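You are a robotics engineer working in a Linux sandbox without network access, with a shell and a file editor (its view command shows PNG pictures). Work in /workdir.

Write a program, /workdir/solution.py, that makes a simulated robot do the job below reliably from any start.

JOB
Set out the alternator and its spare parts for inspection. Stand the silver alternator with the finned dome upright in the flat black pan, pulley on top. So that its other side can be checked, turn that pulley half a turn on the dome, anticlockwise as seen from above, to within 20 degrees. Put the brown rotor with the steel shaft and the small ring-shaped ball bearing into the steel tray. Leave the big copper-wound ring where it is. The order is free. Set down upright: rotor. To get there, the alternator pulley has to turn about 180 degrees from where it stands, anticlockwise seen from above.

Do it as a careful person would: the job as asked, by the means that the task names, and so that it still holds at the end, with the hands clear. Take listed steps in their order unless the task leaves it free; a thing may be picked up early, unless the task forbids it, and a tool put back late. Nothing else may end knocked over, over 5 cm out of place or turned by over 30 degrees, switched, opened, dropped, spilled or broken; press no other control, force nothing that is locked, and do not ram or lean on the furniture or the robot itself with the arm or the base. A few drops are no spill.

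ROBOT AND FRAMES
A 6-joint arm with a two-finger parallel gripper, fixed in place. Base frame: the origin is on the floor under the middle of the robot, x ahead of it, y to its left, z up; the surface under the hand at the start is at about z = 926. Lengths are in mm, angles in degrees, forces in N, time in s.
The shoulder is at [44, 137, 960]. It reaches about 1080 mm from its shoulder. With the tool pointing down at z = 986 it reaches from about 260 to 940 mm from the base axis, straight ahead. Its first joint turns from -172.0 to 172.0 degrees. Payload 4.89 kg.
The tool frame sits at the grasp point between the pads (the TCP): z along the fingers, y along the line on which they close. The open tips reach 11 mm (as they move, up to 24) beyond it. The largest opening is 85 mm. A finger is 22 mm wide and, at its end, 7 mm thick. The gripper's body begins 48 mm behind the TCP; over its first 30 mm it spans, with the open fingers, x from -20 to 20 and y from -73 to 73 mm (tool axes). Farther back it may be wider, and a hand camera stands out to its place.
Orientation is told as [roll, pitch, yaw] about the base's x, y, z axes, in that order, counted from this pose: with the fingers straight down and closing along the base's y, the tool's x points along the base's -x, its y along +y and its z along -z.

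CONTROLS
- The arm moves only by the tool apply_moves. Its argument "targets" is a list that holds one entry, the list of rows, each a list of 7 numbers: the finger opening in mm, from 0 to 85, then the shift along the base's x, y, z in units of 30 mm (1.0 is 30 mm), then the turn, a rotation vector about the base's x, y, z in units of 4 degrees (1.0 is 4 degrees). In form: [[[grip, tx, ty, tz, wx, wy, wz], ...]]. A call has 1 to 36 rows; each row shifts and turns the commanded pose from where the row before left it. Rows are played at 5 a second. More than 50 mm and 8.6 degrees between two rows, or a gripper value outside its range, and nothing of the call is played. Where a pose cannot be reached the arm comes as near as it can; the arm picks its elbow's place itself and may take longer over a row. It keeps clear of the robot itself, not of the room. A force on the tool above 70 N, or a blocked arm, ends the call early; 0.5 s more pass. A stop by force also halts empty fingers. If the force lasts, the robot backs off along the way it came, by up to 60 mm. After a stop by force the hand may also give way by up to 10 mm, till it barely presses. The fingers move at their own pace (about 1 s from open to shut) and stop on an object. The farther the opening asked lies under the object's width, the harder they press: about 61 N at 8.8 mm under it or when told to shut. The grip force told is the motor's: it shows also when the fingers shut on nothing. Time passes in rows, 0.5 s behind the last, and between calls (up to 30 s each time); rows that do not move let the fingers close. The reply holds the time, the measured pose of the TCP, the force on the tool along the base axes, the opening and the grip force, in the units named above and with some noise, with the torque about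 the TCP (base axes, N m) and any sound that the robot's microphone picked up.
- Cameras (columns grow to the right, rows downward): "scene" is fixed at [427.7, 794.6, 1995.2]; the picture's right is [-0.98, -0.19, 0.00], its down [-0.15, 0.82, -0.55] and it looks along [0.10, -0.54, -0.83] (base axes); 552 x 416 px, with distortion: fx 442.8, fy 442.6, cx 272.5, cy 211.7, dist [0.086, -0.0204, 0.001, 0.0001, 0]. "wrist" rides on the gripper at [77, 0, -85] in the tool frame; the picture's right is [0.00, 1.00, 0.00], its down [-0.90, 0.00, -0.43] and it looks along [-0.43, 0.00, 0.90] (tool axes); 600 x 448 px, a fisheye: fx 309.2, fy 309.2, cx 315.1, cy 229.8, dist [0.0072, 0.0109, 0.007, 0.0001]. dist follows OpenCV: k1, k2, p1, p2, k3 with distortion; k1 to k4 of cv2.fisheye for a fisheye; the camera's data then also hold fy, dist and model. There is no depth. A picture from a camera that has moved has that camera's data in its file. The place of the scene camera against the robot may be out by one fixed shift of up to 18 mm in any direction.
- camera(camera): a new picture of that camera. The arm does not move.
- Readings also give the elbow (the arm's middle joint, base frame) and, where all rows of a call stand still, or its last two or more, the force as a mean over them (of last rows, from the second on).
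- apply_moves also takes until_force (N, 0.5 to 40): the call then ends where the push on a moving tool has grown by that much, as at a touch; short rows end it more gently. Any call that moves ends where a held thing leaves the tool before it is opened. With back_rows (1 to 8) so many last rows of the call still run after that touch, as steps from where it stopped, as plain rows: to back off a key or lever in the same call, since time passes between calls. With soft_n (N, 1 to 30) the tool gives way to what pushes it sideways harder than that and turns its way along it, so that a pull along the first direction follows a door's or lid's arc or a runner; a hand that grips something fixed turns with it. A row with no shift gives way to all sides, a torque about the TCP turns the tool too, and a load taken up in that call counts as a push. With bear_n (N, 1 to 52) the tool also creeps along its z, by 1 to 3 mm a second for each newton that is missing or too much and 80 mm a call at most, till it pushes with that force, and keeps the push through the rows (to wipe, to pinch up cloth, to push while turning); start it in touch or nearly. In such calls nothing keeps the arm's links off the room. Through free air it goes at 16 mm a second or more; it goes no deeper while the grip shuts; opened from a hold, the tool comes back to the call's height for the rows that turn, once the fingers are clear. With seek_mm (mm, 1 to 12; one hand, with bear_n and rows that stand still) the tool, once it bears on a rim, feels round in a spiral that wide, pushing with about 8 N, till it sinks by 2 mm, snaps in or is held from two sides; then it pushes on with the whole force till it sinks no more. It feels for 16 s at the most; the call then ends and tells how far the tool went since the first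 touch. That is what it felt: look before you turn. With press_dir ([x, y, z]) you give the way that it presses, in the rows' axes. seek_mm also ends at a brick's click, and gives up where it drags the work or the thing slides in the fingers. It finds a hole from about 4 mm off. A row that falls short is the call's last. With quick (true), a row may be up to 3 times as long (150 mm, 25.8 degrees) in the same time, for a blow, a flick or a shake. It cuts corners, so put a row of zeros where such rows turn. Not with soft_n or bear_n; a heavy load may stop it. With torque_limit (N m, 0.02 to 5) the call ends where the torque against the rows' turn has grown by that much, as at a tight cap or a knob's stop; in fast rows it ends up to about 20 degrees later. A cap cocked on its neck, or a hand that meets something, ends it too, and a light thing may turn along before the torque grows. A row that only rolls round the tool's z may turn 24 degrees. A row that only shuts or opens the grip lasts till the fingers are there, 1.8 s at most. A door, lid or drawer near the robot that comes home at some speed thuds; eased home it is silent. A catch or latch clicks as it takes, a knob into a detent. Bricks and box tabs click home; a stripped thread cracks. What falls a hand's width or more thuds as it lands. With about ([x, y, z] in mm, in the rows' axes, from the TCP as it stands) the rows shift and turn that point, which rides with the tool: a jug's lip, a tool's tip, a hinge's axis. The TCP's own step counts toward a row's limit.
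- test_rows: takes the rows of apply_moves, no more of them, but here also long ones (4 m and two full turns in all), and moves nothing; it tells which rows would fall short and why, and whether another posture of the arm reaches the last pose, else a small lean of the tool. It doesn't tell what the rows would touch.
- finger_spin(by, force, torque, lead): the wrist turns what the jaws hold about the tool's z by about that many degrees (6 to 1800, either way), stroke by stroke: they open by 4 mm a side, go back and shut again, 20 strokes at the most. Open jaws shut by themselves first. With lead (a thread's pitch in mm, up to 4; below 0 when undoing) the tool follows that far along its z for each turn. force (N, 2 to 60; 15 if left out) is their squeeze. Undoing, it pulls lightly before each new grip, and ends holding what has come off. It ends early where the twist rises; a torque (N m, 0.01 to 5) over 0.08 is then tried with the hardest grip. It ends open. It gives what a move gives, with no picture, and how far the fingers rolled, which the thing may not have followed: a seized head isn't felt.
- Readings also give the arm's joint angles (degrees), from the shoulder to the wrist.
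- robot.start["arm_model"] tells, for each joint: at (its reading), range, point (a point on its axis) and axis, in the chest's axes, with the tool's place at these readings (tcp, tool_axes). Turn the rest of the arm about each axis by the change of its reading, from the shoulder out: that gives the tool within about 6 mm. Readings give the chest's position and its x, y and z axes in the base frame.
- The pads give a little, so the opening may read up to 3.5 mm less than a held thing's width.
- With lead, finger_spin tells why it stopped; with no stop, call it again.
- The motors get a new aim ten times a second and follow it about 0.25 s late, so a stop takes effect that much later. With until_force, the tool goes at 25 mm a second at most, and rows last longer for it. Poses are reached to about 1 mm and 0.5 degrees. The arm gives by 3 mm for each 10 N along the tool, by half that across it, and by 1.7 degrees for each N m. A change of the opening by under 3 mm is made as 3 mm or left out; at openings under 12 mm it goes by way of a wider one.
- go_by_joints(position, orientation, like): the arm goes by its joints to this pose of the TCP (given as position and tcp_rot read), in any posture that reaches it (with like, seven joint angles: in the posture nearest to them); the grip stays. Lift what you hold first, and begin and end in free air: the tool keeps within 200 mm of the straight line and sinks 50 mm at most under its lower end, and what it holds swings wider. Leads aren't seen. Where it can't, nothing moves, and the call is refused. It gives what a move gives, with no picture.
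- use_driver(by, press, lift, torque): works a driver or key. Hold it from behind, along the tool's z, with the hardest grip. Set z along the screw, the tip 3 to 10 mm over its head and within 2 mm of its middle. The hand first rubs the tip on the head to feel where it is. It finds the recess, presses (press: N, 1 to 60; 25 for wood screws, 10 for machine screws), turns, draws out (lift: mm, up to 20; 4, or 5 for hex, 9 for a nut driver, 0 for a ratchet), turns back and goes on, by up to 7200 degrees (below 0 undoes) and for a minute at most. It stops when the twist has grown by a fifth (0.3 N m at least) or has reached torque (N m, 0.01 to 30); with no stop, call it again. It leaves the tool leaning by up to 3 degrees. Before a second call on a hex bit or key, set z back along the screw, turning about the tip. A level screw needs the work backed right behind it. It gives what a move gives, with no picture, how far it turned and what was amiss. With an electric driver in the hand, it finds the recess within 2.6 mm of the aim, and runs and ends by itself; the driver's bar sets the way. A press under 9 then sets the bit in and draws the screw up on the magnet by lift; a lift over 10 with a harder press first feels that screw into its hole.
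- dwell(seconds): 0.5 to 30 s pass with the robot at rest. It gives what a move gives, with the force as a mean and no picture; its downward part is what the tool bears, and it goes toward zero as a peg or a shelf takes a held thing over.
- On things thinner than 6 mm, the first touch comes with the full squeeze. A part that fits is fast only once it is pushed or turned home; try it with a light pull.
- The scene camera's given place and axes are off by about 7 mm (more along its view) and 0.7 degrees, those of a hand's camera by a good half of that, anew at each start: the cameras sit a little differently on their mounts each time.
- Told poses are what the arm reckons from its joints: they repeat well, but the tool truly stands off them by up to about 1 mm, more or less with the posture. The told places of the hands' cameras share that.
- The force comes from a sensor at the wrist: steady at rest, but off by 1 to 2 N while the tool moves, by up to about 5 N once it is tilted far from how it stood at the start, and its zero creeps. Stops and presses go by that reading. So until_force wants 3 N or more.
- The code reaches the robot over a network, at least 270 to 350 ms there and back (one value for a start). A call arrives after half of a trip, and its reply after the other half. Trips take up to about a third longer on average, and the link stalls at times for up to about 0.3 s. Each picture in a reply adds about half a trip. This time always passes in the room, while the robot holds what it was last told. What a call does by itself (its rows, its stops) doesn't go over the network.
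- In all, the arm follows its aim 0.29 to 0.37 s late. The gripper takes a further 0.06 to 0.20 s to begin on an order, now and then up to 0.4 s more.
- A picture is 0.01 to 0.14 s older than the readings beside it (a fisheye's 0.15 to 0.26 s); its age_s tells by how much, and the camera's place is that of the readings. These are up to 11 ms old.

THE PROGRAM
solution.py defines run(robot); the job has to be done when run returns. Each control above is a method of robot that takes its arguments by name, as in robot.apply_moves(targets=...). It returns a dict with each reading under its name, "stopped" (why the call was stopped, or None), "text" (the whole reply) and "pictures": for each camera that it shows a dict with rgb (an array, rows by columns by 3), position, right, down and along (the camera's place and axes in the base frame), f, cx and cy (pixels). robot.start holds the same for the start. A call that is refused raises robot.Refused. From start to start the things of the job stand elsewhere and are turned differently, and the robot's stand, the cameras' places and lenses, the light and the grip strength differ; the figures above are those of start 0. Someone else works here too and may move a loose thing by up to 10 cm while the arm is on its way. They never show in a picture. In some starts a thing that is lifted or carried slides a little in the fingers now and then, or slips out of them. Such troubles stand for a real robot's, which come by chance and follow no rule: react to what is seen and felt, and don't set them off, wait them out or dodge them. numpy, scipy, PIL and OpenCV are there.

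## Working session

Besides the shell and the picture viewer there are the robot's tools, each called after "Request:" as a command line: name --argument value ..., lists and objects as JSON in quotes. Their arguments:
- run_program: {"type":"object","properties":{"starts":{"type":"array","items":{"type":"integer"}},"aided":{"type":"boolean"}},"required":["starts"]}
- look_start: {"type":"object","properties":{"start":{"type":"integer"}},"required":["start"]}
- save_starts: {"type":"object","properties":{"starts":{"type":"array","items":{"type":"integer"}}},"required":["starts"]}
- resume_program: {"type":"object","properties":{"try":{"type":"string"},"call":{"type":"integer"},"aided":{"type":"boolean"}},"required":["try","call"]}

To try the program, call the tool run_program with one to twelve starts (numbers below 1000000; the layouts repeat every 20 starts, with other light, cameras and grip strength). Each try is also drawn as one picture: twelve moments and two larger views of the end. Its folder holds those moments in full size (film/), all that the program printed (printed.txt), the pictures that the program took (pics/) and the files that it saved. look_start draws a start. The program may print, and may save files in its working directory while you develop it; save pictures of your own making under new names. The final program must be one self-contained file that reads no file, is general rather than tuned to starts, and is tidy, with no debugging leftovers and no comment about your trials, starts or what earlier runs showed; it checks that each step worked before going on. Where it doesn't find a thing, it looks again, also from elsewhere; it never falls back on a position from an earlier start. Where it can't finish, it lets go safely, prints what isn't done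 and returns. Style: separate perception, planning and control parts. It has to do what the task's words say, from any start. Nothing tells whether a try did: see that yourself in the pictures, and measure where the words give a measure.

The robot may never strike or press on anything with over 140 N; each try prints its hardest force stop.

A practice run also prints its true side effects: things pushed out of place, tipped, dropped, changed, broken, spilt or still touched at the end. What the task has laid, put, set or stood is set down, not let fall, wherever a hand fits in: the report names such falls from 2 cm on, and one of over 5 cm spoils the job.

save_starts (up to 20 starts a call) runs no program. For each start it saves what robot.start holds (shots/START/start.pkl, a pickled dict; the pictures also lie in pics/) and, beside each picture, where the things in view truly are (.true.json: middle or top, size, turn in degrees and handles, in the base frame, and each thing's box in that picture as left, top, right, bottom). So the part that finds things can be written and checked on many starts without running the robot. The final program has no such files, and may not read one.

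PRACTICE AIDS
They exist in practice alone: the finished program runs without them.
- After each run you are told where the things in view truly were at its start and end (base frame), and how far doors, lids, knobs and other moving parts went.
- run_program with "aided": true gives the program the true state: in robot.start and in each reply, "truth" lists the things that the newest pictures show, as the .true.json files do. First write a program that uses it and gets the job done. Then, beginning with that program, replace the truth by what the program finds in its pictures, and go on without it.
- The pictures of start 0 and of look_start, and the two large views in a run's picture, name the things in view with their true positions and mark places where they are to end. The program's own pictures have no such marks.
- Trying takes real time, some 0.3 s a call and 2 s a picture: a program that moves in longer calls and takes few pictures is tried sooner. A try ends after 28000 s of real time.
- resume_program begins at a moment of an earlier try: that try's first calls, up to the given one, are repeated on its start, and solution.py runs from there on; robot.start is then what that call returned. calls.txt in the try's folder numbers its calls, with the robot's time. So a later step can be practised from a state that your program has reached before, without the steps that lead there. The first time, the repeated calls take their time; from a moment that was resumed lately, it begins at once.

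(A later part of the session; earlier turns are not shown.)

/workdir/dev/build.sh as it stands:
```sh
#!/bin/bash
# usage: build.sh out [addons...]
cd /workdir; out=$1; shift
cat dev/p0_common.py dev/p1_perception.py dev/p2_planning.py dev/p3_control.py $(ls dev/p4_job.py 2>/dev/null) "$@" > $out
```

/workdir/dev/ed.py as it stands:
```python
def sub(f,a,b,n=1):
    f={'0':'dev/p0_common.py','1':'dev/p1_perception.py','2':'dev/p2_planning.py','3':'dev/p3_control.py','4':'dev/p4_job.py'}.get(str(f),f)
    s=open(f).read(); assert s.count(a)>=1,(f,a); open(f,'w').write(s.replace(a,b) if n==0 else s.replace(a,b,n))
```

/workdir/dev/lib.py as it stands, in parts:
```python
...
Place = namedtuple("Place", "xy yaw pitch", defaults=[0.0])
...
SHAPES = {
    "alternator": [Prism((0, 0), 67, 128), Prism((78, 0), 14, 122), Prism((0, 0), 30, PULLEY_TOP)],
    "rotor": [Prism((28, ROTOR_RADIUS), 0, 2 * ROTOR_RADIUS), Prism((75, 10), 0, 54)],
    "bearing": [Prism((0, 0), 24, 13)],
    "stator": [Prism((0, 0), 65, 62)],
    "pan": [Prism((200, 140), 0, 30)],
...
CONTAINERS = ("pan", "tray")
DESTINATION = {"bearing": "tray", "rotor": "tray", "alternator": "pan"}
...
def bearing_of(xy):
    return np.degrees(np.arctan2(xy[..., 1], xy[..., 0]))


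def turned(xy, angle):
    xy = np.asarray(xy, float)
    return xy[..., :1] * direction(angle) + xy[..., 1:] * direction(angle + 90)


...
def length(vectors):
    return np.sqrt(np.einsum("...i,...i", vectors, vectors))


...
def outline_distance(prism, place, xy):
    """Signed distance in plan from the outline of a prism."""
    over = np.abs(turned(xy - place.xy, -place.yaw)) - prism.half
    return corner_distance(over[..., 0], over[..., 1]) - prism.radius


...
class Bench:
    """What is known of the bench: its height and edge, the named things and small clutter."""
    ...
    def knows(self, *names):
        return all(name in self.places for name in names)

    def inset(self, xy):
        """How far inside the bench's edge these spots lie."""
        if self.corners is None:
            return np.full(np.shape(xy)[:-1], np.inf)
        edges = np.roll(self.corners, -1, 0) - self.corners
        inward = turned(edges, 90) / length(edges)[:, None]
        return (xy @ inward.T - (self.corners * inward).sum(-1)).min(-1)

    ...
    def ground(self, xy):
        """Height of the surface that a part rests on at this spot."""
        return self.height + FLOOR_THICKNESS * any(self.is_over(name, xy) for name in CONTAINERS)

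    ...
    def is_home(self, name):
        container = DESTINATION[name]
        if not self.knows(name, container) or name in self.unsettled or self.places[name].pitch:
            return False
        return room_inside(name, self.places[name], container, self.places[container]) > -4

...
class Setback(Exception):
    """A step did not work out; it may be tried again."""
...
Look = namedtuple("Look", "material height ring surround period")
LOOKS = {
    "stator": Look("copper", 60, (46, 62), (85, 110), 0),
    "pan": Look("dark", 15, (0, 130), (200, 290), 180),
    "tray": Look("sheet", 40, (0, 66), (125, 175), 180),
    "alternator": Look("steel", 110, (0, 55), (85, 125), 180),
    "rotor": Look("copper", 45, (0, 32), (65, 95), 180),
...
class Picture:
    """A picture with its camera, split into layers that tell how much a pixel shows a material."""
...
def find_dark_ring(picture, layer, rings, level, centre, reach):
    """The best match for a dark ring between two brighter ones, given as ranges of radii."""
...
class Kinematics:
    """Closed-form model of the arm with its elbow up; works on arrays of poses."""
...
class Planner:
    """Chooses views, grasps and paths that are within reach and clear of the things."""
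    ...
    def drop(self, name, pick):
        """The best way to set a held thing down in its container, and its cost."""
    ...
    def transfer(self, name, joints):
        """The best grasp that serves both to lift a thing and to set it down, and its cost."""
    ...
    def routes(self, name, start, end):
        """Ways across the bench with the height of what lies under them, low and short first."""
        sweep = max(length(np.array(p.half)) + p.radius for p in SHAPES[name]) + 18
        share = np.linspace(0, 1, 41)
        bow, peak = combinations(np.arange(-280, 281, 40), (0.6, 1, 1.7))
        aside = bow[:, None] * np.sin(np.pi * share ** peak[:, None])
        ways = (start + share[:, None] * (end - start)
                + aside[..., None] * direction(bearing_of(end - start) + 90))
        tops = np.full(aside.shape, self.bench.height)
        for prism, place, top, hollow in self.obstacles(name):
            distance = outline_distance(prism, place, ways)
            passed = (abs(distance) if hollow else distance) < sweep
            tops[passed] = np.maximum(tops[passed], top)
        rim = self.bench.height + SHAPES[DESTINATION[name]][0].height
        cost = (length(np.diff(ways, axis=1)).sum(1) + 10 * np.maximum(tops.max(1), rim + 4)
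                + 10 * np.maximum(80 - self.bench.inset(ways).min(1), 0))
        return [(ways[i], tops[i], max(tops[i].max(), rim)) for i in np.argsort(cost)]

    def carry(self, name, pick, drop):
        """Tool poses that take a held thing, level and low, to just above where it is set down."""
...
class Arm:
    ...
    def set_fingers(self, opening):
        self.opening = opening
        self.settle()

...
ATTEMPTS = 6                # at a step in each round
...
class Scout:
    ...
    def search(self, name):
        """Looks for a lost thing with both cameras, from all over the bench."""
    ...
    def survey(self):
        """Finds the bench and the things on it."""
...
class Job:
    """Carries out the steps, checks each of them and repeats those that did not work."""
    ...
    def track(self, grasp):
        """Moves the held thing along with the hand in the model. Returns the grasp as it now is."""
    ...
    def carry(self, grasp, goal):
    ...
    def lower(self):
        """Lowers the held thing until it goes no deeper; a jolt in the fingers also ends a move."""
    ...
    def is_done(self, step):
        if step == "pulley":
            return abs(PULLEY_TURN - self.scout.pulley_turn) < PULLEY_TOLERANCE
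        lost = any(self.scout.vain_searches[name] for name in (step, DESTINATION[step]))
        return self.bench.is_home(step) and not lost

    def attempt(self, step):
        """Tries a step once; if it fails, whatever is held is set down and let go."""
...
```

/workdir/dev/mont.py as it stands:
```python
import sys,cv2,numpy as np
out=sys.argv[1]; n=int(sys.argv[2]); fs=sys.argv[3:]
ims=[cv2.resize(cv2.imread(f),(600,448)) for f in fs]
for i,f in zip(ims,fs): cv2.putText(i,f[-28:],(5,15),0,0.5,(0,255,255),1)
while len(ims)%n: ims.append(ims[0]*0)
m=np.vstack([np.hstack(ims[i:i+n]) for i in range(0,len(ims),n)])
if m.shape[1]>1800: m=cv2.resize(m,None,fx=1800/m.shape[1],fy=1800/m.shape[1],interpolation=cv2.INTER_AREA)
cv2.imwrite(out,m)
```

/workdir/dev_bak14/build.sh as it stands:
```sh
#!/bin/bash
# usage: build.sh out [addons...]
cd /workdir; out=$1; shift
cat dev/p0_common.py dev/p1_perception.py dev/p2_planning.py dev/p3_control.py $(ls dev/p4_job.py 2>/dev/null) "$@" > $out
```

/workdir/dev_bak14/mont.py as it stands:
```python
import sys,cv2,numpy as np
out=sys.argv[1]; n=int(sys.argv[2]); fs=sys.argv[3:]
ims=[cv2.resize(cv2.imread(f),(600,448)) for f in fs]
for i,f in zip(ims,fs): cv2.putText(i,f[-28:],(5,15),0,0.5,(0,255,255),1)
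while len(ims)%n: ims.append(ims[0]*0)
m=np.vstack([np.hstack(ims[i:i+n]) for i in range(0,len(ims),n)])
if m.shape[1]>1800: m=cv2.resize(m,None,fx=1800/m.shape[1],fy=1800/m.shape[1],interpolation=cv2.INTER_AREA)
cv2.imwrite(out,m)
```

View /tmp/m.png

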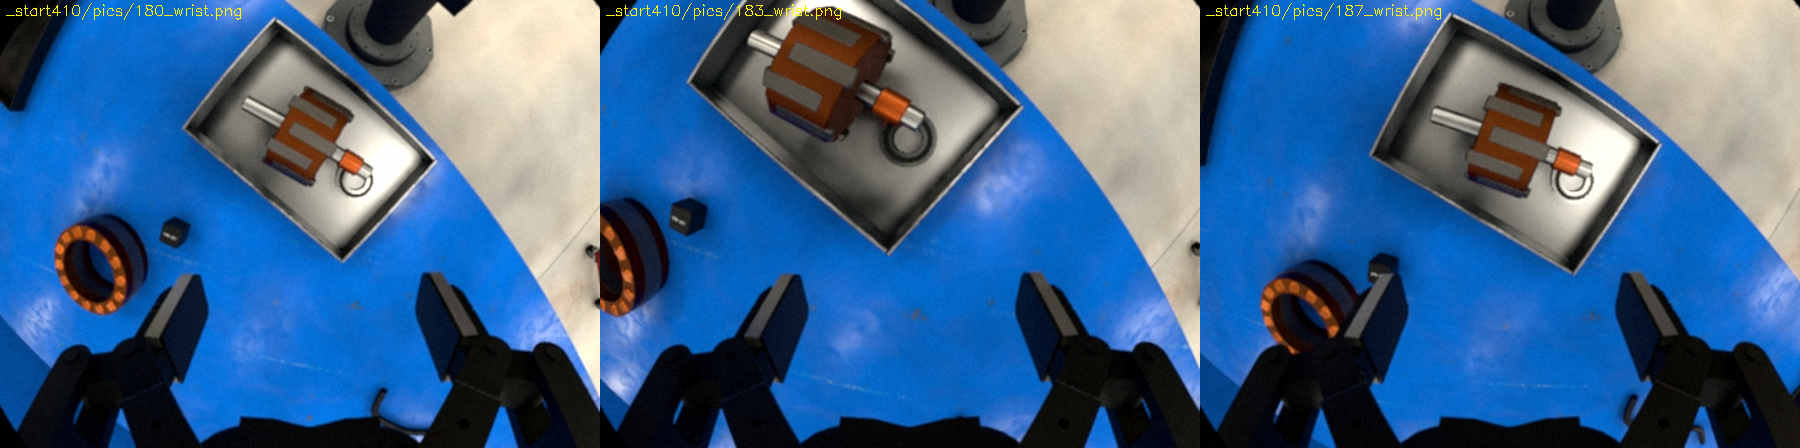

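```bash
cd /workdir && python dev/mont.py /tmp/m.png 3 runs/028_start413/pics/{062,066,081,084,088,092,461,465,468,471,474,482}_wrist.png
```

```text
(no output)
```

View /tmp/m.png

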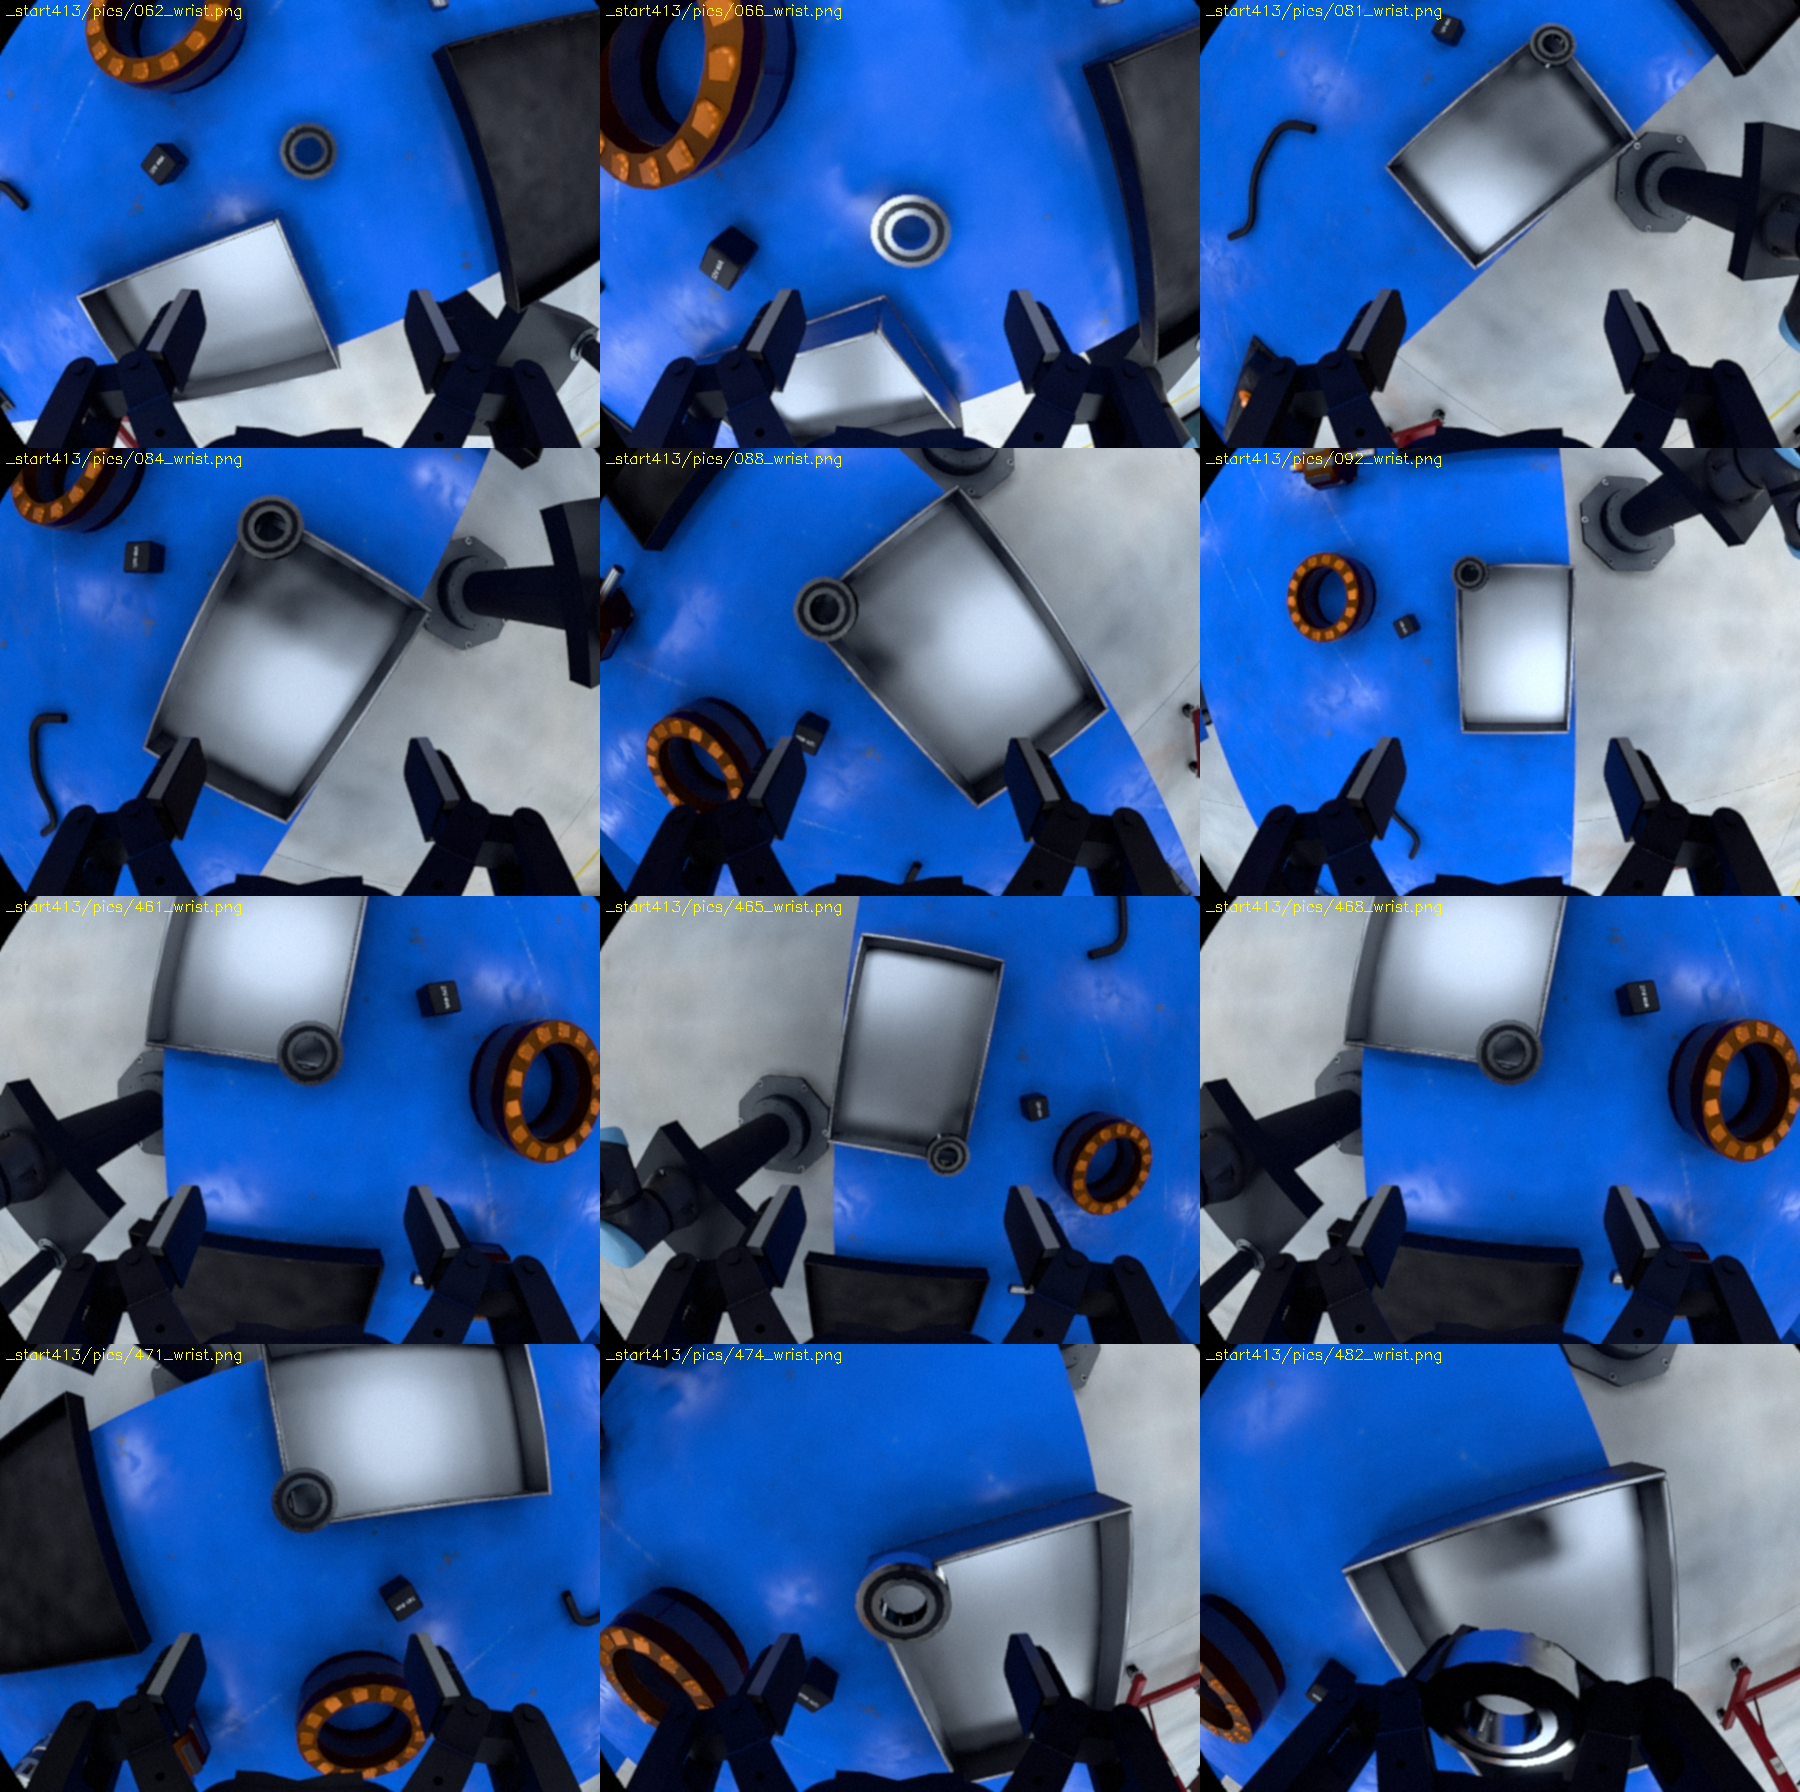

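```bash
cd /workdir && dev/build.sh dev/lib.py dev/dbg.py && cat runs/028_start413/pics/084_wrist.json | head -c 900; echo; cat > dev/t_rim.py <<'EOF'
import sys; sys.path.insert(0,'dev')
from lib import *
def load(run,n):
    d=json.load(open(f'runs/{run}/pics/{n}_wrist.json')); d['rgb']=cv2.imread(f'runs/{run}/pics/{n}_wrist.png')[:,:,::-1].copy()
    d.setdefault('f',d.get('fx')); return Picture(d)
def test(run,ns,h,c,tray):
    for n in ns:
        p=load(run,n); out=[]
        for foot in (0,4,40):
            for layer,rings,hh in (("red", ((12.5, 14.5), (16.5, 19), (21, 23)), 13),("blue", ((5, 11), (13, 23), (25, 31)), 9)):
                f=find_dark_ring(p,layer,rings,h+foot+hh,np.array(c,float),150)
                out.append('%d%s %.2f d%4.0f'%(foot,layer[0],f.score,outline_distance(SHAPES['tray'][0],tray,f.place.xy)))
        print(run,n,'z%4.0f'%(p.position[2]-h),' | '.join(out))
test('028_start413','062 066 081 084 088 092 461 465 468 471 474 490 493'.split(),934,(640,-230),Place(np.array([674,-124.]),40))
test('025_start406','058 062 075 079'.split(),924,(880,-140),Place(np.array([582,-150.]),76))
test('025_start406','097 101'.split(),924,(574,-217),Place(np.array([582,-150.]),76))
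EOF
python dev/t_rim.py
```

```text
{"position": [625.5, -175.4, 1205.7], "right": [-0.9396, 0.3421, 0.0044], "down": [0.3309, 0.9053, 0.2663], "along": [0.0871, 0.2518, -0.9639], "f": 309.2, "cx": 315.1, "cy": 229.8, "fy": 309.2, "dist": [0.0072, 0.0109, 0.007, 0.0001], "model": "fisheye", "age_s": 0.218}
028_start413 062 z 271 0r 1.00 d  47 | 0b 1.00 d  48 | 4r 1.00 d  48 | 4b 1.00 d  47 | 40r 0.22 d -58 | 40b 0.28 d -65
028_start413 066 z 178 0r 1.00 d  49 | 0b 0.41 d  85 | 4r 1.00 d  51 | 4b 0.41 d  84 | 40r 0.28 d 106 | 40b 0.38 d -13
028_start413 081 z 369 0r 0.47 d -14 | 0b 0.47 d -20 | 4r 0.59 d -14 | 4b 0.47 d -21 | 40r 1.00 d -23 | 40b 0.41 d -28
028_start413 084 z 272 0r 0.50 d -21 | 0b 0.47 d -12 | 4r 0.22 d -35 | 4b 0.47 d -22 | 40r 1.00 d -20 | 40b 0.47 d -34
028_start413 088 z 271 0r 0.38 d  -8 | 0b 0.53 d   9 | 4r 0.38 d  -8 | 4b 0.47 d   8 | 40r 1.00 d -13 | 40b 0.47 d 129
028_start413 092 z 449 0r 0.31 d -10 | 0b 0.31 d  67 | 4r 0.47 d  -8 | 4b 0.31 d  65 | 40r 1.00 d -13 | 40b 0.34 d -34
028_start413 461 z 272 0r 0.53 d  -4 | 0b 0.41 d  18 | 4r 0.56 d  -5 | 4b 0.44 d  18 | 40r 1.00 d  -5 | 40b 0.38 d -15
028_start413 465 z 368 0r 0.53 d   7 | 0b 0.28 d  52 | 4r 0.53 d   6 | 4b 0.28 d  52 | 40r 1.00 d  -5 | 40b 0.47 d  12
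028_start413 468 z 272 0r 0.53 d  -3 | 0b 0.41 d  17 | 4r 0.38 d  -9 | 4b 0.41 d  17 | 40r 1.00 d  -5 | 40b 0.38 d -15
028_start413 471 z 271 0r 0.62 d  -7 | 0b 0.41 d -11 | 4r 0.66 d  -7 | 4b 0.38 d -11 | 40r 1.00 d  -5 | 40b 0.50 d -17
028_start413 474 z 182 0r 0.50 d  -3 | 0b 0.78 d  -9 | 4r 0.53 d  -4 | 4b 0.81 d  -9 | 40r 1.00 d -14 | 40b 0.56 d -13
028_start413 490 z 272 0r 1.00 d -49 | 0b 0.62 d -46 | 4r 1.00 d -49 | 4b 0.62 d -46 | 40r 0.25 d -36 | 40b 0.47 d -24
028_start413 493 z 369 0r 1.00 d -52 | 0b 0.66 d -57 | 4r 1.00 d -53 | 4b 0.66 d -57 | 40r 0.41 d -51 | 40b 0.53 d 127
025_start406 058 z 272 0r 1.00 d 170 | 0b 0.41 d 199 | 4r 1.00 d 170 | 4b 0.38 d 245 | 40r 0.28 d 207 | 40b 0.41 d 237
025_start406 062 z 178 0r 1.00 d 172 | 0b 0.59 d 259 | 4r 1.00 d 172 | 4b 0.59 d 257 | 40r 0.25 d 226 | 40b 0.62 d 243
025_start406 075 z 272 0r 1.00 d 268 | 0b 1.00 d 267 | 4r 1.00 d 268 | 4b 1.00 d 268 | 40r 0.28 d 249 | 40b 0.31 d 253
025_start406 079 z 186 0r 0.72 d 269 | 0b 0.94 d 266 | 4r 0.66 d 270 | 4b 1.00 d 268 | 40r 0.19 d 298 | 40b 0.56 d 242
025_start406 097 z 271 0r 1.00 d -55 | 0b 1.00 d -55 | 4r 1.00 d -55 | 4b 1.00 d -55 | 40r 0.31 d -34 | 40b 0.50 d -30
025_start406 101 z 369 0r 1.00 d -53 | 0b 0.91 d -56 | 4r 1.00 d -54 | 4b 1.00 d -56 | 40r 0.62 d -61 | 40b 0.56 d -23
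```

```bash
cd /workdir && cat dev/ed.py dev/t_plan.py && python - <<'EOF'
import sys; sys.path.insert(0,'dev')
from ed import sub
sub(0,'''Place = namedtuple("Place", "xy yaw pitch", defaults=[0.0])''','''Place = namedtuple("Place", "xy yaw pitch on_rim", defaults=[0.0, False])''')
sub(0,'''        return self.height if name in CONTAINERS else self.ground(self.places[name].xy)
''','''        if self.places[name].on_rim:
            return self.height + SHAPES[DESTINATION[name]][0].height
        return self.height if name in CONTAINERS else self.ground(self.places[name].xy)
''')
sub(1,'''    "bearing": Look("unpainted", 10, (14, 22), (29, 38), 0),
}
''','''    "bearing": Look("unpainted", 10, (14, 22), (29, 38), 0),
}
BEARING_FACE = ((12.5, 14.5), (16.5, 19), (21, 23))     # radii: inner race, seal, outer race
''')
sub(1,'''(("red", ((12.5, 14.5), (16.5, 19), (21, 23)), 13),''','''(("red", BEARING_FACE, 13),''')
sub(1,'''def bearing_peeps_out(''','''def bearing_on_rim(picture, bench, centre, reach):
    """The bearing's place if it has come to lie on top of the tray's walls."""
    walls = SHAPES["tray"][0]
    level = bench.height + walls.height + 13
    place, score = find_dark_ring(picture, "red", BEARING_FACE, level, centre, reach)
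    borne = -25 < outline_distance(walls, bench.places["tray"], place.xy) < 5
    return place._replace(on_rim=True) if borne and score > 0.9 else None


def bearing_peeps_out(''')
sub(1,'''    if name in close_up:
        foot = bench.ground(guess.xy)
''','''    if name == "bearing" and name in bench.unsettled:
        if place := bearing_on_rim(picture, bench, guess.xy, reach):
            return place
    if name in close_up:
        foot = bench.ground(guess.xy)
''')
EOF
```

```text
def sub(f,a,b,n=1):
    f={'0':'dev/p0_common.py','1':'dev/p1_perception.py','2':'dev/p2_planning.py','3':'dev/p3_control.py','4':'dev/p4_job.py'}.get(str(f),f)
    s=open(f).read(); assert s.count(a)>=1,(f,a); open(f,'w').write(s.replace(a,b) if n==0 else s.replace(a,b,n))
import sys; sys.path.insert(0,'/workdir/dev')
from lib import *
for s in range(20):
    d=pickle.load(open(f'shots/{s}/start.pkl','rb')); K=Kinematics(d); B=Bench(); P=Planner(K,B)
    T={t['name']:t for t in json.load(open(f'shots/{s}/pics/000_scene.true.json'))['things'][::-1]}
    pic=Picture(d['pictures']['scene']); B.height=T['alternator']['foot_top_z'][0]; B.corners=find_bench(pic,B.height,K.base[:2],1400)
    for n, m in NAMES.items():
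        if m in T: t=T[m]; B.places[n] = Place(np.array(t.get('centre', t.get('top')))[:2], t['yaw'])
    if 'stator' not in B.places:
        a,b=(spot_candidates(pic,n,B,K.base[:2],1250)[0].place.xy for n in('stator','tray')); B.places['stator']=Place(a-b+B.places['tray'].xy,0)
    q=np.delete(d['joint angles'],2); out=[]; t0=time.time()
    for n in (['rotor','bearing'] if len(sys.argv)>1 else P.tray_order(q)+['alternator']):
        g,c=P.transfer(n,q)
        if g is None: out+=[n,'NONE']; continue
        dr,c2=P.drop(n,g)
        try: path=P.carry(n,g,dr); h=path.position[[0,20],2]-P.grasp_pose(n,g,B.height).position[2]
        except Setback: h='NOCARRY'
        box=B.places[DESTINATION[n]]
        out+=['|',n[:3],'lean',g.lean,'c',round(c-c2),round(c2),turned(dr.xy-box.xy,-box.yaw).round(),round(wrap(dr.heading+90-box.yaw,180)),h]
        B.places[n]=Place(dr.xy,dr.heading+90)
    st=P.pulley_stroke(180,q) if len(sys.argv)<2 else Grasp(0,0,0)
    print(s,*out,'| st',st.lean,np.ptp(st.heading),round(time.time()-t0,1))
```

```bash
cd /workdir && dev/build.sh dev/lib.py dev/dbg.py && cat > dev/t_route.py <<'EOF'
import sys,glob,re; sys.path.insert(0,'/workdir/dev')
from lib import *
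seen=set()
for f in sorted(glob.glob('runs/01[0-4]_start*/b*.pkl'))[::-1]:
    lay=int(re.search(r'start(\d+)',f).group(1))%20
    b,q=pickle.load(open(f,'rb'))
    B=Bench(b['height'],{k:Place(*v) for k,v in b['places'].items()},b['clutter'],b.get('corners'))
    if b.get('unsettled') or not B.knows(*LOOKS): continue
    n=next((n for n in DESTINATION if not B.is_home(n)),None)
    if n is None or (lay,n) in seen: continue
    seen.add((lay,n))
    P=Planner(Kinematics(pickle.load(open(f'shots/{lay}/start.pkl','rb'))),B)
    g,c=P.transfer(n,q)
    if g is None: print(lay,n,'NONE'); continue
    dr,_=P.drop(n,g); path=P.carry(n,g,dr)
    h=bearing_of(path.axes[:,:,0]); off=g.xy-path.position[0,:2]
    way=path.position[:,:2]+turned(off,h-h[0])
    gap=length(way[:,None]-B.clutter).min(1) if len(B.clutter) else np.full(41,999)
    st=length(way-B.places['stator'].xy)-65
    print('%2d %s len %3.0f/%3.0f clutter %3.0f (%3.0f) stator %3.0f'%(lay,n[:3],length(np.diff(way,axis=0)).sum(),length(way[0]-way[-1]),gap.min(),gap[0],st.min()))
EOF
python dev/t_route.py | sort -k2,2 -k1,1n > /tmp/r0.txt; grep -v " alt " /tmp/r0.txt | paste - - ; grep " alt " /tmp/r0.txt | awk '$0!~/clutter [2-9][0-9][0-9]/'
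```

```text
 0 bea len 212/212 clutter  59 ( 69) stator 107	 1 bea len 465/465 clutter  30 (220) stator 119
 2 bea len 348/348 clutter   3 ( 85) stator  47	 3 bea len 403/388 clutter   3 (182) stator  48
 4 bea len 348/348 clutter  45 ( 64) stator 121	 5 bea len 154/154 clutter  73 ( 83) stator 118
 6 bea len 307/307 clutter  41 ( 52) stator 124	 7 bea len 173/173 clutter  86 (116) stator 169
 8 bea len 502/429 clutter  55 ( 69) stator  68	 9 bea len 215/215 clutter 142 (154) stator  69
10 bea len 252/252 clutter 108 (117) stator 127	11 bea len 450/450 clutter  66 ( 66) stator 184
12 bea len 209/209 clutter  69 ( 69) stator  47	13 bea len 153/153 clutter 107 (113) stator 107
14 bea len 430/421 clutter  42 (244) stator  67	15 bea len 430/380 clutter  13 (219) stator  51
16 bea len 399/399 clutter   4 (139) stator  53	17 bea len 394/394 clutter  28 ( 97) stator  90
18 bea len 422/422 clutter 111 (252) stator 109	19 bea len 404/404 clutter  55 (201) stator  96
 0 rot len 699/647 clutter  81 ( 81) stator 101	 1 rot len 602/468 clutter 111 (278) stator  96
 2 rot len 461/453 clutter 162 (162) stator 123	 3 rot len 447/438 clutter 119 (320) stator 107
 4 rot len 433/433 clutter 113 (306) stator 112	 5 rot len 589/582 clutter 116 (135) stator 121
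 7 rot len 464/456 clutter 112 (374) stator  96	 8 rot len 602/575 clutter  78 ( 78) stator 105
 9 rot len 517/509 clutter 131 (401) stator  94	10 rot len 298/298 clutter 155 (243) stator 193
11 rot len 360/360 clutter 156 (270) stator 104	12 rot len 438/438 clutter 160 (327) stator 118
13 rot len 432/423 clutter 106 (280) stator 111	14 rot len 402/402 clutter 120 (285) stator 104
15 rot len 515/483 clutter 130 (305) stator 100	16 rot len 543/514 clutter 121 (370) stator 117
17 rot len 487/454 clutter 162 (315) stator  94	18 rot len 513/501 clutter 115 (282) stator 103
19 rot len 406/391 clutter 130 (271) stator 104	
 0 alt len 489/489 clutter 109 (109) stator 317
 2 alt len 442/442 clutter 107 (107) stator 423
 4 alt len 418/418 clutter 152 (544) stator 402
 5 alt len 433/433 clutter 105 (105) stator 412
 8 alt len 444/444 clutter 175 (175) stator 353
 9 alt len 415/415 clutter  65 (199) stator 412
```

```bash
cd /workdir && python - <<'EOF'
import sys; sys.path.insert(0,'dev')
from ed import sub
sub(2,'''                + 10 * np.maximum(80 - self.bench.inset(ways).min(1), 0))''','''                + 20 * tops.mean(1) + 10 * np.maximum(80 - self.bench.inset(ways).min(1), 0))''')
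sub(2,'''with the height of what lies under them, low and short first.''','''with the height of what is under them, bare and short first.''')
EOF
dev/build.sh dev/lib.py dev/dbg.py; python dev/t_route.py | sort -k2,2 -k1,1n > /tmp/r1.txt; diff /tmp/r0.txt /tmp/r1.txt | grep '^[<>]'
```

```text
<  0 alt len 489/489 clutter 109 (109) stator 317
>  0 alt len 497/489 clutter 109 (109) stator 357
<  3 alt len 388/388 clutter 224 (461) stator 324
<  4 alt len 418/418 clutter 152 (544) stator 402
<  5 alt len 433/433 clutter 105 (105) stator 412
<  7 alt len 442/442 clutter 609 (705) stator 515
<  8 alt len 444/444 clutter 175 (175) stator 353
<  9 alt len 415/415 clutter  65 (199) stator 412
>  3 alt len 468/388 clutter 224 (461) stator 324
>  4 alt len 433/418 clutter 152 (544) stator 402
>  5 alt len 447/433 clutter 105 (105) stator 431
>  7 alt len 451/442 clutter 578 (705) stator 475
>  8 alt len 452/444 clutter 175 (175) stator 349
>  9 alt len 429/415 clutter 101 (199) stator 409
< 11 alt len 315/315 clutter 453 (453) stator 327
< 12 alt len 483/483 clutter 463 (631) stator 375
< 13 alt len 329/329 clutter 468 (550) stator 382
< 14 alt len 452/452 clutter 412 (587) stator 347
< 15 alt len 472/472 clutter 219 (593) stator 271
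< 16 alt len 440/440 clutter 584 (606) stator 440
< 17 alt len 343/343 clutter 477 (622) stator 539
> 11 alt len 328/315 clutter 453 (453) stator 327
> 12 alt len 491/483 clutter 440 (631) stator 337
> 13 alt len 341/329 clutter 469 (550) stator 410
> 14 alt len 485/452 clutter 365 (587) stator 271
> 15 alt len 481/472 clutter 219 (593) stator 241
> 16 alt len 454/440 clutter 606 (606) stator 445
> 17 alt len 354/343 clutter 477 (622) stator 539
< 19 alt len 442/442 clutter 486 (581) stator 387
<  0 bea len 212/212 clutter  59 ( 69) stator 107
<  1 bea len 465/465 clutter  30 (220) stator 119
<  2 bea len 348/348 clutter   3 ( 85) stator  47
<  3 bea len 403/388 clutter   3 (182) stator  48
<  4 bea len 348/348 clutter  45 ( 64) stator 121
<  5 bea len 154/154 clutter  73 ( 83) stator 118
<  6 bea len 307/307 clutter  41 ( 52) stator 124
<  7 bea len 173/173 clutter  86 (116) stator 169
> 19 alt len 451/442 clutter 452 (581) stator 347
>  0 bea len 231/212 clutter  50 ( 69) stator 107
>  1 bea len 474/465 clutter  50 (220) stator  88
>  2 bea len 401/348 clutter  64 ( 85) stator  55
>  3 bea len 468/388 clutter  73 (182) stator  75
>  4 bea len 361/348 clutter  49 ( 64) stator 121
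>  5 bea len 295/154 clutter  55 ( 83) stator 118
>  6 bea len 321/307 clutter  52 ( 52) stator 132
>  7 bea len 306/173 clutter  49 (116) stator 104
< 10 bea len 252/252 clutter 108 (117) stator 127
< 11 bea len 450/450 clutter  66 ( 66) stator 184
> 10 bea len 364/252 clutter 115 (117) stator 127
> 11 bea len 487/450 clutter  66 ( 66) stator 220
< 13 bea len 153/153 clutter 107 (113) stator 107
< 14 bea len 430/421 clutter  42 (244) stator  67
< 15 bea len 430/380 clutter  13 (219) stator  51
< 16 bea len 399/399 clutter   4 (139) stator  53
< 17 bea len 394/394 clutter  28 ( 97) stator  90
< 18 bea len 422/422 clutter 111 (252) stator 109
< 19 bea len 404/404 clutter  55 (201) stator  96
> 13 bea len 294/153 clutter 113 (113) stator 107
> 14 bea len 431/421 clutter  46 (244) stator  52
> 15 bea len 476/380 clutter  38 (219) stator  56
> 16 bea len 439/399 clutter  68 (139) stator  86
> 17 bea len 478/394 clutter  63 ( 97) stator  97
> 18 bea len 432/422 clutter  75 (252) stator  94
> 19 bea len 415/404 clutter  48 (201) stator 121
<  4 rot len 433/433 clutter 113 (306) stator 112
<  5 rot len 589/582 clutter 116 (135) stator 121
<  7 rot len 464/456 clutter 112 (374) stator  96
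<  8 rot len 602/575 clutter  78 ( 78) stator 105
>  4 rot len 444/433 clutter 113 (306) stator  95
>  5 rot len 644/582 clutter 135 (135) stator 151
>  7 rot len 579/456 clutter 120 (374) stator 146
>  8 rot len 613/575 clutter  78 ( 78) stator 101
< 10 rot len 298/298 clutter 155 (243) stator 193
< 11 rot len 360/360 clutter 156 (270) stator 104
> 10 rot len 345/298 clutter 186 (243) stator 209
> 11 rot len 450/360 clutter 201 (270) stator 120
< 13 rot len 432/423 clutter 106 (280) stator 111
> 13 rot len 433/423 clutter 113 (280) stator  95
< 15 rot len 515/483 clutter 130 (305) stator 100
< 16 rot len 543/514 clutter 121 (370) stator 117
< 17 rot len 487/454 clutter 162 (315) stator  94
> 15 rot len 713/483 clutter  78 (305) stator  96
> 16 rot len 628/514 clutter 147 (370) stator 124
> 17 rot len 691/454 clutter 155 (315) stator  97
```

```bash
cd /workdir && python - <<'EOF'
import sys; sys.path.insert(0,'dev')
from ed import sub
sub(2,'''        tops = np.full(aside.shape, self.bench.height)
''','''        tops, toll = np.full(aside.shape, self.bench.height), np.ones(aside.shape)
''')
sub(2,'''            tops[passed] = np.maximum(tops[passed], top)
''','''            tops[passed] = np.maximum(tops[passed], top)
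            if not hollow:
                toll[passed] = 4
''')
sub(2,'''        cost = (length(np.diff(ways, axis=1)).sum(1) + 10 * np.maximum(tops.max(1), rim + 4)
                + 20 * tops.mean(1) + 10 * np.maximum(80 - self.bench.inset(ways).min(1), 0))''','''        cost = ((toll[:, 1:] * length(np.diff(ways, axis=1))).sum(1)
                + 10 * np.maximum(tops.max(1), rim + 4)
                + 10 * np.maximum(80 - self.bench.inset(ways).min(1), 0))''')
EOF
dev/build.sh dev/lib.py dev/dbg.py; python dev/t_route.py | sort -k2,2 -k1,1n > /tmp/r1.txt; diff /tmp/r0.txt /tmp/r1.txt | grep '^[<>]'
```

```text
<  2 alt len 442/442 clutter 107 (107) stator 423
>  2 alt len 455/442 clutter 107 (107) stator 431
<  5 alt len 433/433 clutter 105 (105) stator 412
>  5 alt len 447/433 clutter 105 (105) stator 431
<  9 alt len 415/415 clutter  65 (199) stator 412
>  9 alt len 722/415 clutter 124 (199) stator 412
<  1 bea len 465/465 clutter  30 (220) stator 119
<  2 bea len 348/348 clutter   3 ( 85) stator  47
<  3 bea len 403/388 clutter   3 (182) stator  48
<  4 bea len 348/348 clutter  45 ( 64) stator 121
>  1 bea len 474/465 clutter  50 (220) stator  88
>  2 bea len 401/348 clutter  64 ( 85) stator  55
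>  3 bea len 468/388 clutter  73 (182) stator  75
>  4 bea len 360/348 clutter  58 ( 64) stator 122
<  6 bea len 307/307 clutter  41 ( 52) stator 124
>  6 bea len 320/307 clutter  52 ( 52) stator 139
< 14 bea len 430/421 clutter  42 (244) stator  67
< 15 bea len 430/380 clutter  13 (219) stator  51
< 16 bea len 399/399 clutter   4 (139) stator  53
< 17 bea len 394/394 clutter  28 ( 97) stator  90
> 14 bea len 431/421 clutter  46 (244) stator  52
> 15 bea len 476/380 clutter  38 (219) stator  56
> 16 bea len 436/399 clutter  74 (139) stator 115
> 17 bea len 404/394 clutter  61 ( 97) stator 101
<  0 rot len 699/647 clutter  81 ( 81) stator 101
>  0 rot len 830/647 clutter  81 ( 81) stator 157
<  2 rot len 461/453 clutter 162 (162) stator 123
>  2 rot len 466/453 clutter 162 (162) stator 131
<  4 rot len 433/433 clutter 113 (306) stator 112
<  5 rot len 589/582 clutter 116 (135) stator 121
<  7 rot len 464/456 clutter 112 (374) stator  96
<  8 rot len 602/575 clutter  78 ( 78) stator 105
>  4 rot len 444/433 clutter 113 (306) stator  95
>  5 rot len 644/582 clutter 135 (135) stator 151
>  7 rot len 492/456 clutter 120 (374) stator 115
>  8 rot len 680/575 clutter  78 ( 78) stator 110
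< 11 rot len 360/360 clutter 156 (270) stator 104
> 11 rot len 404/360 clutter 201 (270) stator 117
< 13 rot len 432/423 clutter 106 (280) stator 111
> 13 rot len 437/423 clutter  96 (280) stator 115
< 15 rot len 515/483 clutter 130 (305) stator 100
< 16 rot len 543/514 clutter 121 (370) stator 117
> 15 rot len 550/483 clutter 122 (305) stator 116
> 16 rot len 555/514 clutter 108 (370) stator 107
< 18 rot len 513/501 clutter 115 (282) stator 103
< 19 rot len 406/391 clutter 130 (271) stator 104
> 18 rot len 542/501 clutter 141 (282) stator 132
> 19 rot len 429/391 clutter 161 (271) stator 109
```

```bash
cd /workdir && sed -i 's/toll\[passed\] = 4/toll[passed] = 3/' dev/p2_planning.py && dev/build.sh dev/lib.py dev/dbg.py; python dev/t_route.py | sort -k2,2 -k1,1n > /tmp/r2.txt; diff /tmp/r1.txt /tmp/r2.txt | grep '^[<>]'
cat > dev/rim.py <<'EOF'

def _work(self):
    self.scout.survey()
    job = self; P = self.planner
    def deliver(grasp):
        box = job.bench.places['tray']
        cs = box.xy + turned(np.array([(1,1),(1,-1),(-1,1),(-1,-1)]) * (np.array(SHAPES['tray'][0].half) - 10), box.yaw)
        c = cs[length(cs - grasp.xy).argmin()]
        grasp = job.carry(grasp, grasp._replace(xy=c))
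        job.lower(); job.track(grasp)
        job.arm.set_fingers(66); job.arm.width = 0
        job.bench.places['bearing'] = Place((c + box.xy) / 2, 0.0)
        del job.deliver
        raise Setback('TEST RIM')
    job.deliver = deliver
    for step, _ in product(["bearing"], range(ATTEMPTS)):
        if not self.is_done(step):
            self.attempt(step)
Job.work = _work
EOF
dev/build.sh solution.py dev/dbg.py dev/rim.py dev/dbgrun.py
```

```text
<  9 alt len 722/415 clutter 124 (199) stator 412
>  9 alt len 424/415 clutter 105 (199) stator 403
<  0 rot len 830/647 clutter  81 ( 81) stator 157
>  0 rot len 736/647 clutter  81 ( 81) stator 126
<  2 rot len 466/453 clutter 162 (162) stator 131
>  2 rot len 461/453 clutter 162 (162) stator 123
<  7 rot len 492/456 clutter 120 (374) stator 115
<  8 rot len 680/575 clutter  78 ( 78) stator 110
>  7 rot len 464/456 clutter 112 (374) stator  96
>  8 rot len 638/575 clutter  78 ( 78) stator  95
< 13 rot len 437/423 clutter  96 (280) stator 115
> 13 rot len 432/423 clutter 106 (280) stator 111
< 18 rot len 542/501 clutter 141 (282) stator 132
> 18 rot len 513/501 clutter 115 (282) stator 103
```

Request:
run_program --starts '[413,2,7,19]' --aided true

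```text
start 413: the program ran to its end; ended at 195 s after 85 calls; force stops 0; side effects: none; picture: runs/029_start413/film.png
truly, at the start (base frame, mm): alternator middle [484.0, -765.0, 998.0], turned 36.0 degrees; drip pan top [314.0, -484.0, 938.0], turned -136.0 degrees; alternator pulley middle [484.0, -765.0, 1077.0], turned to -0.0 degrees (shut 0.0, open 360.0); alternator rotor middle [615.0, -530.0, 979.0], turned 127.0 degrees; tray far top [674.0, -124.0, 938.0], turned 40.0 degrees; ball bearing middle [627.0, -318.0, 941.0], turned 134.0 degrees; drip pan middle [314.0, -484.0, 949.0], turned -136.0 degrees
truly, at the end (base frame, mm): alternator middle [484.0, -765.0, 998.0], turned 36.0 degrees; alternator pulley middle [484.0, -765.0, 1077.0], turned to -0.0 degrees (shut 0.0, open 360.0); alternator rotor middle [615.0, -530.0, 979.0], turned 127.0 degrees; tray far top [674.0, -124.0, 938.0], turned 40.0 degrees; ball bearing middle [621.0, -163.0, 945.0], turned 146.0 degrees; steel parts tray middle [674.0, -124.0, 954.0], turned 40.0 degrees; relay middle [746.0, -270.0, 950.0], turned -116.0 degrees; stator winding middle [782.0, -394.0, 965.0], turned -136.0 degrees; breather pipe middle [1049.0, -95.0, 941.0], turned -136.0 degrees
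truly, parts that move: alternator pulley turns from 0 (shut) to 360 (open) degrees: -0 at the start, -0 to -0 on the way, -0 at the end
Setback in putting the bearing into the tray: the bearing slipped out of the fingers.
Not done: putting the rotor into the tray, standing the alternator in the pan, turning the pulley.

start 2: the program ran to its end; ended at 182 s after 82 calls; force stops 0; side effects: none; picture: runs/029_start2/film.png
truly, at the start (base frame, mm): alternator middle [417.0, 383.0, 991.0], turned 21.0 degrees; drip pan top [887.0, 227.0, 931.0], turned -177.0 degrees; alternator pulley middle [417.0, 383.0, 1071.0], turned to -0.0 degrees (shut 0.0, open 360.0); alternator rotor middle [497.0, 5.0, 972.0], turned -22.0 degrees; tray far top [914.0, -168.0, 931.0], turned 119.0 degrees; ball bearing middle [602.0, -316.0, 934.0], turned -114.0 degrees; stator winding middle [571.0, -201.0, 958.0], turned 89.0 degrees
truly, at the end (base frame, mm): alternator middle [417.0, 383.0, 991.0], turned 21.0 degrees; drip pan top [887.0, 227.0, 931.0], turned -177.0 degrees; alternator rotor middle [497.0, 5.0, 972.0], turned -22.0 degrees; tray far top [914.0, -168.0, 931.0], turned 119.0 degrees; ball bearing middle [882.0, -108.0, 938.0], turned -99.0 degrees; steel parts tray middle [914.0, -168.0, 947.0], turned 119.0 degrees; drip pan middle [887.0, 227.0, 942.0], turned -177.0 degrees; relay middle [685.0, -263.0, 943.0], turned 109.0 degrees; stator winding middle [571.0, -201.0, 958.0], turned 89.0 degrees
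truly, parts that move: alternator pulley turns from 0 (shut) to 360 (open) degrees: -0 at the start, -0 to -0 on the way, -0 at the end
Setback in putting the bearing into the tray: the bearing slipped out of the fingers.
Not done: putting the rotor into the tray, standing the alternator in the pan, turning the pulley.

start 7: the program ran to its end; ended at 170 s after 79 calls; force stops 0; side effects: none; picture: runs/029_start7/film.png
truly, at the start (base frame, mm): alternator middle [665.0, -675.0, 990.0], turned -96.0 degrees; drip pan top [361.0, -352.0, 930.0], turned -118.0 degrees; alternator pulley middle [665.0, -675.0, 1069.0], turned to -0.0 degrees (shut 0.0, open 360.0); alternator rotor middle [873.0, -372.0, 970.0], turned -152.0 degrees; tray far top [760.0, 79.0, 930.0], turned -131.0 degrees; ball bearing middle [940.0, 217.0, 932.0], turned -29.0 degrees; drip pan middle [361.0, -352.0, 941.0], turned -118.0 degrees
truly, at the end (base frame, mm): alternator middle [665.0, -675.0, 990.0], turned -96.0 degrees; drip pan top [361.0, -352.0, 930.0], turned -118.0 degrees; alternator pulley middle [665.0, -675.0, 1069.0], turned to -0.0 degrees (shut 0.0, open 360.0); alternator rotor middle [873.0, -372.0, 970.0], turned -152.0 degrees; tray far top [760.0, 79.0, 930.0], turned -131.0 degrees; ball bearing middle [718.0, 29.0, 936.0], turned -64.0 degrees; steel parts tray middle [760.0, 79.0, 946.0], turned -131.0 degrees; relay middle [873.0, 13.0, 942.0], turned -109.0 degrees; stator winding middle [924.0, -106.0, 957.0], turned -129.0 degrees
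truly, parts that move: alternator pulley turns from 0 (shut) to 360 (open) degrees: -0 at the start, -0 to -0 on the way, -0 at the end
Setback in putting the bearing into the tray: the bearing slipped out of the fingers.
Not done: putting the rotor into the tray, standing the alternator in the pan, turning the pulley.

start 19: the program ran to its end; ended at 172 s after 79 calls; force stops 0; side effects: none; picture: runs/029_start19/film.png
truly, at the start (base frame, mm): alternator middle [586.0, -852.0, 993.0], turned -13.0 degrees; drip pan top [300.0, -515.0, 933.0], turned -125.0 degrees; alternator pulley middle [586.0, -852.0, 1072.0], turned to -0.0 degrees (shut 0.0, open 360.0); alternator rotor middle [714.0, -560.0, 973.0], turned -166.0 degrees; tray far top [603.0, -184.0, 933.0], turned 31.0 degrees; ball bearing middle [1034.0, -339.0, 936.0], turned 114.0 degrees; drip pan middle [300.0, -515.0, 944.0], turned -125.0 degrees; steel parts tray middle [603.0, -184.0, 949.0], turned 31.0 degrees
truly, at the end (base frame, mm): alternator middle [586.0, -852.0, 993.0], turned -13.0 degrees; drip pan top [300.0, -515.0, 933.0], turned -125.0 degrees; alternator pulley middle [586.0, -852.0, 1072.0], turned to -0.0 degrees (shut 0.0, open 360.0); alternator rotor middle [714.0, -560.0, 973.0], turned -166.0 degrees; tray far top [603.0, -184.0, 933.0], turned 31.0 degrees; ball bearing middle [546.0, -217.0, 940.0], turned 79.0 degrees; steel parts tray middle [603.0, -184.0, 949.0], turned 31.0 degrees; relay middle [758.0, -284.0, 945.0], turned -113.0 degrees; stator winding middle [801.0, -406.0, 960.0], turned -133.0 degrees
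truly, parts that move: alternator pulley turns from 0 (shut) to 360 (open) degrees: -0 at the start, -0 to -0 on the way, -0 at the end
Setback in putting the bearing into the tray: the bearing slipped out of the fingers.
Not done: putting the rotor into the tray, standing the alternator in the pan, turning the pulley.
```

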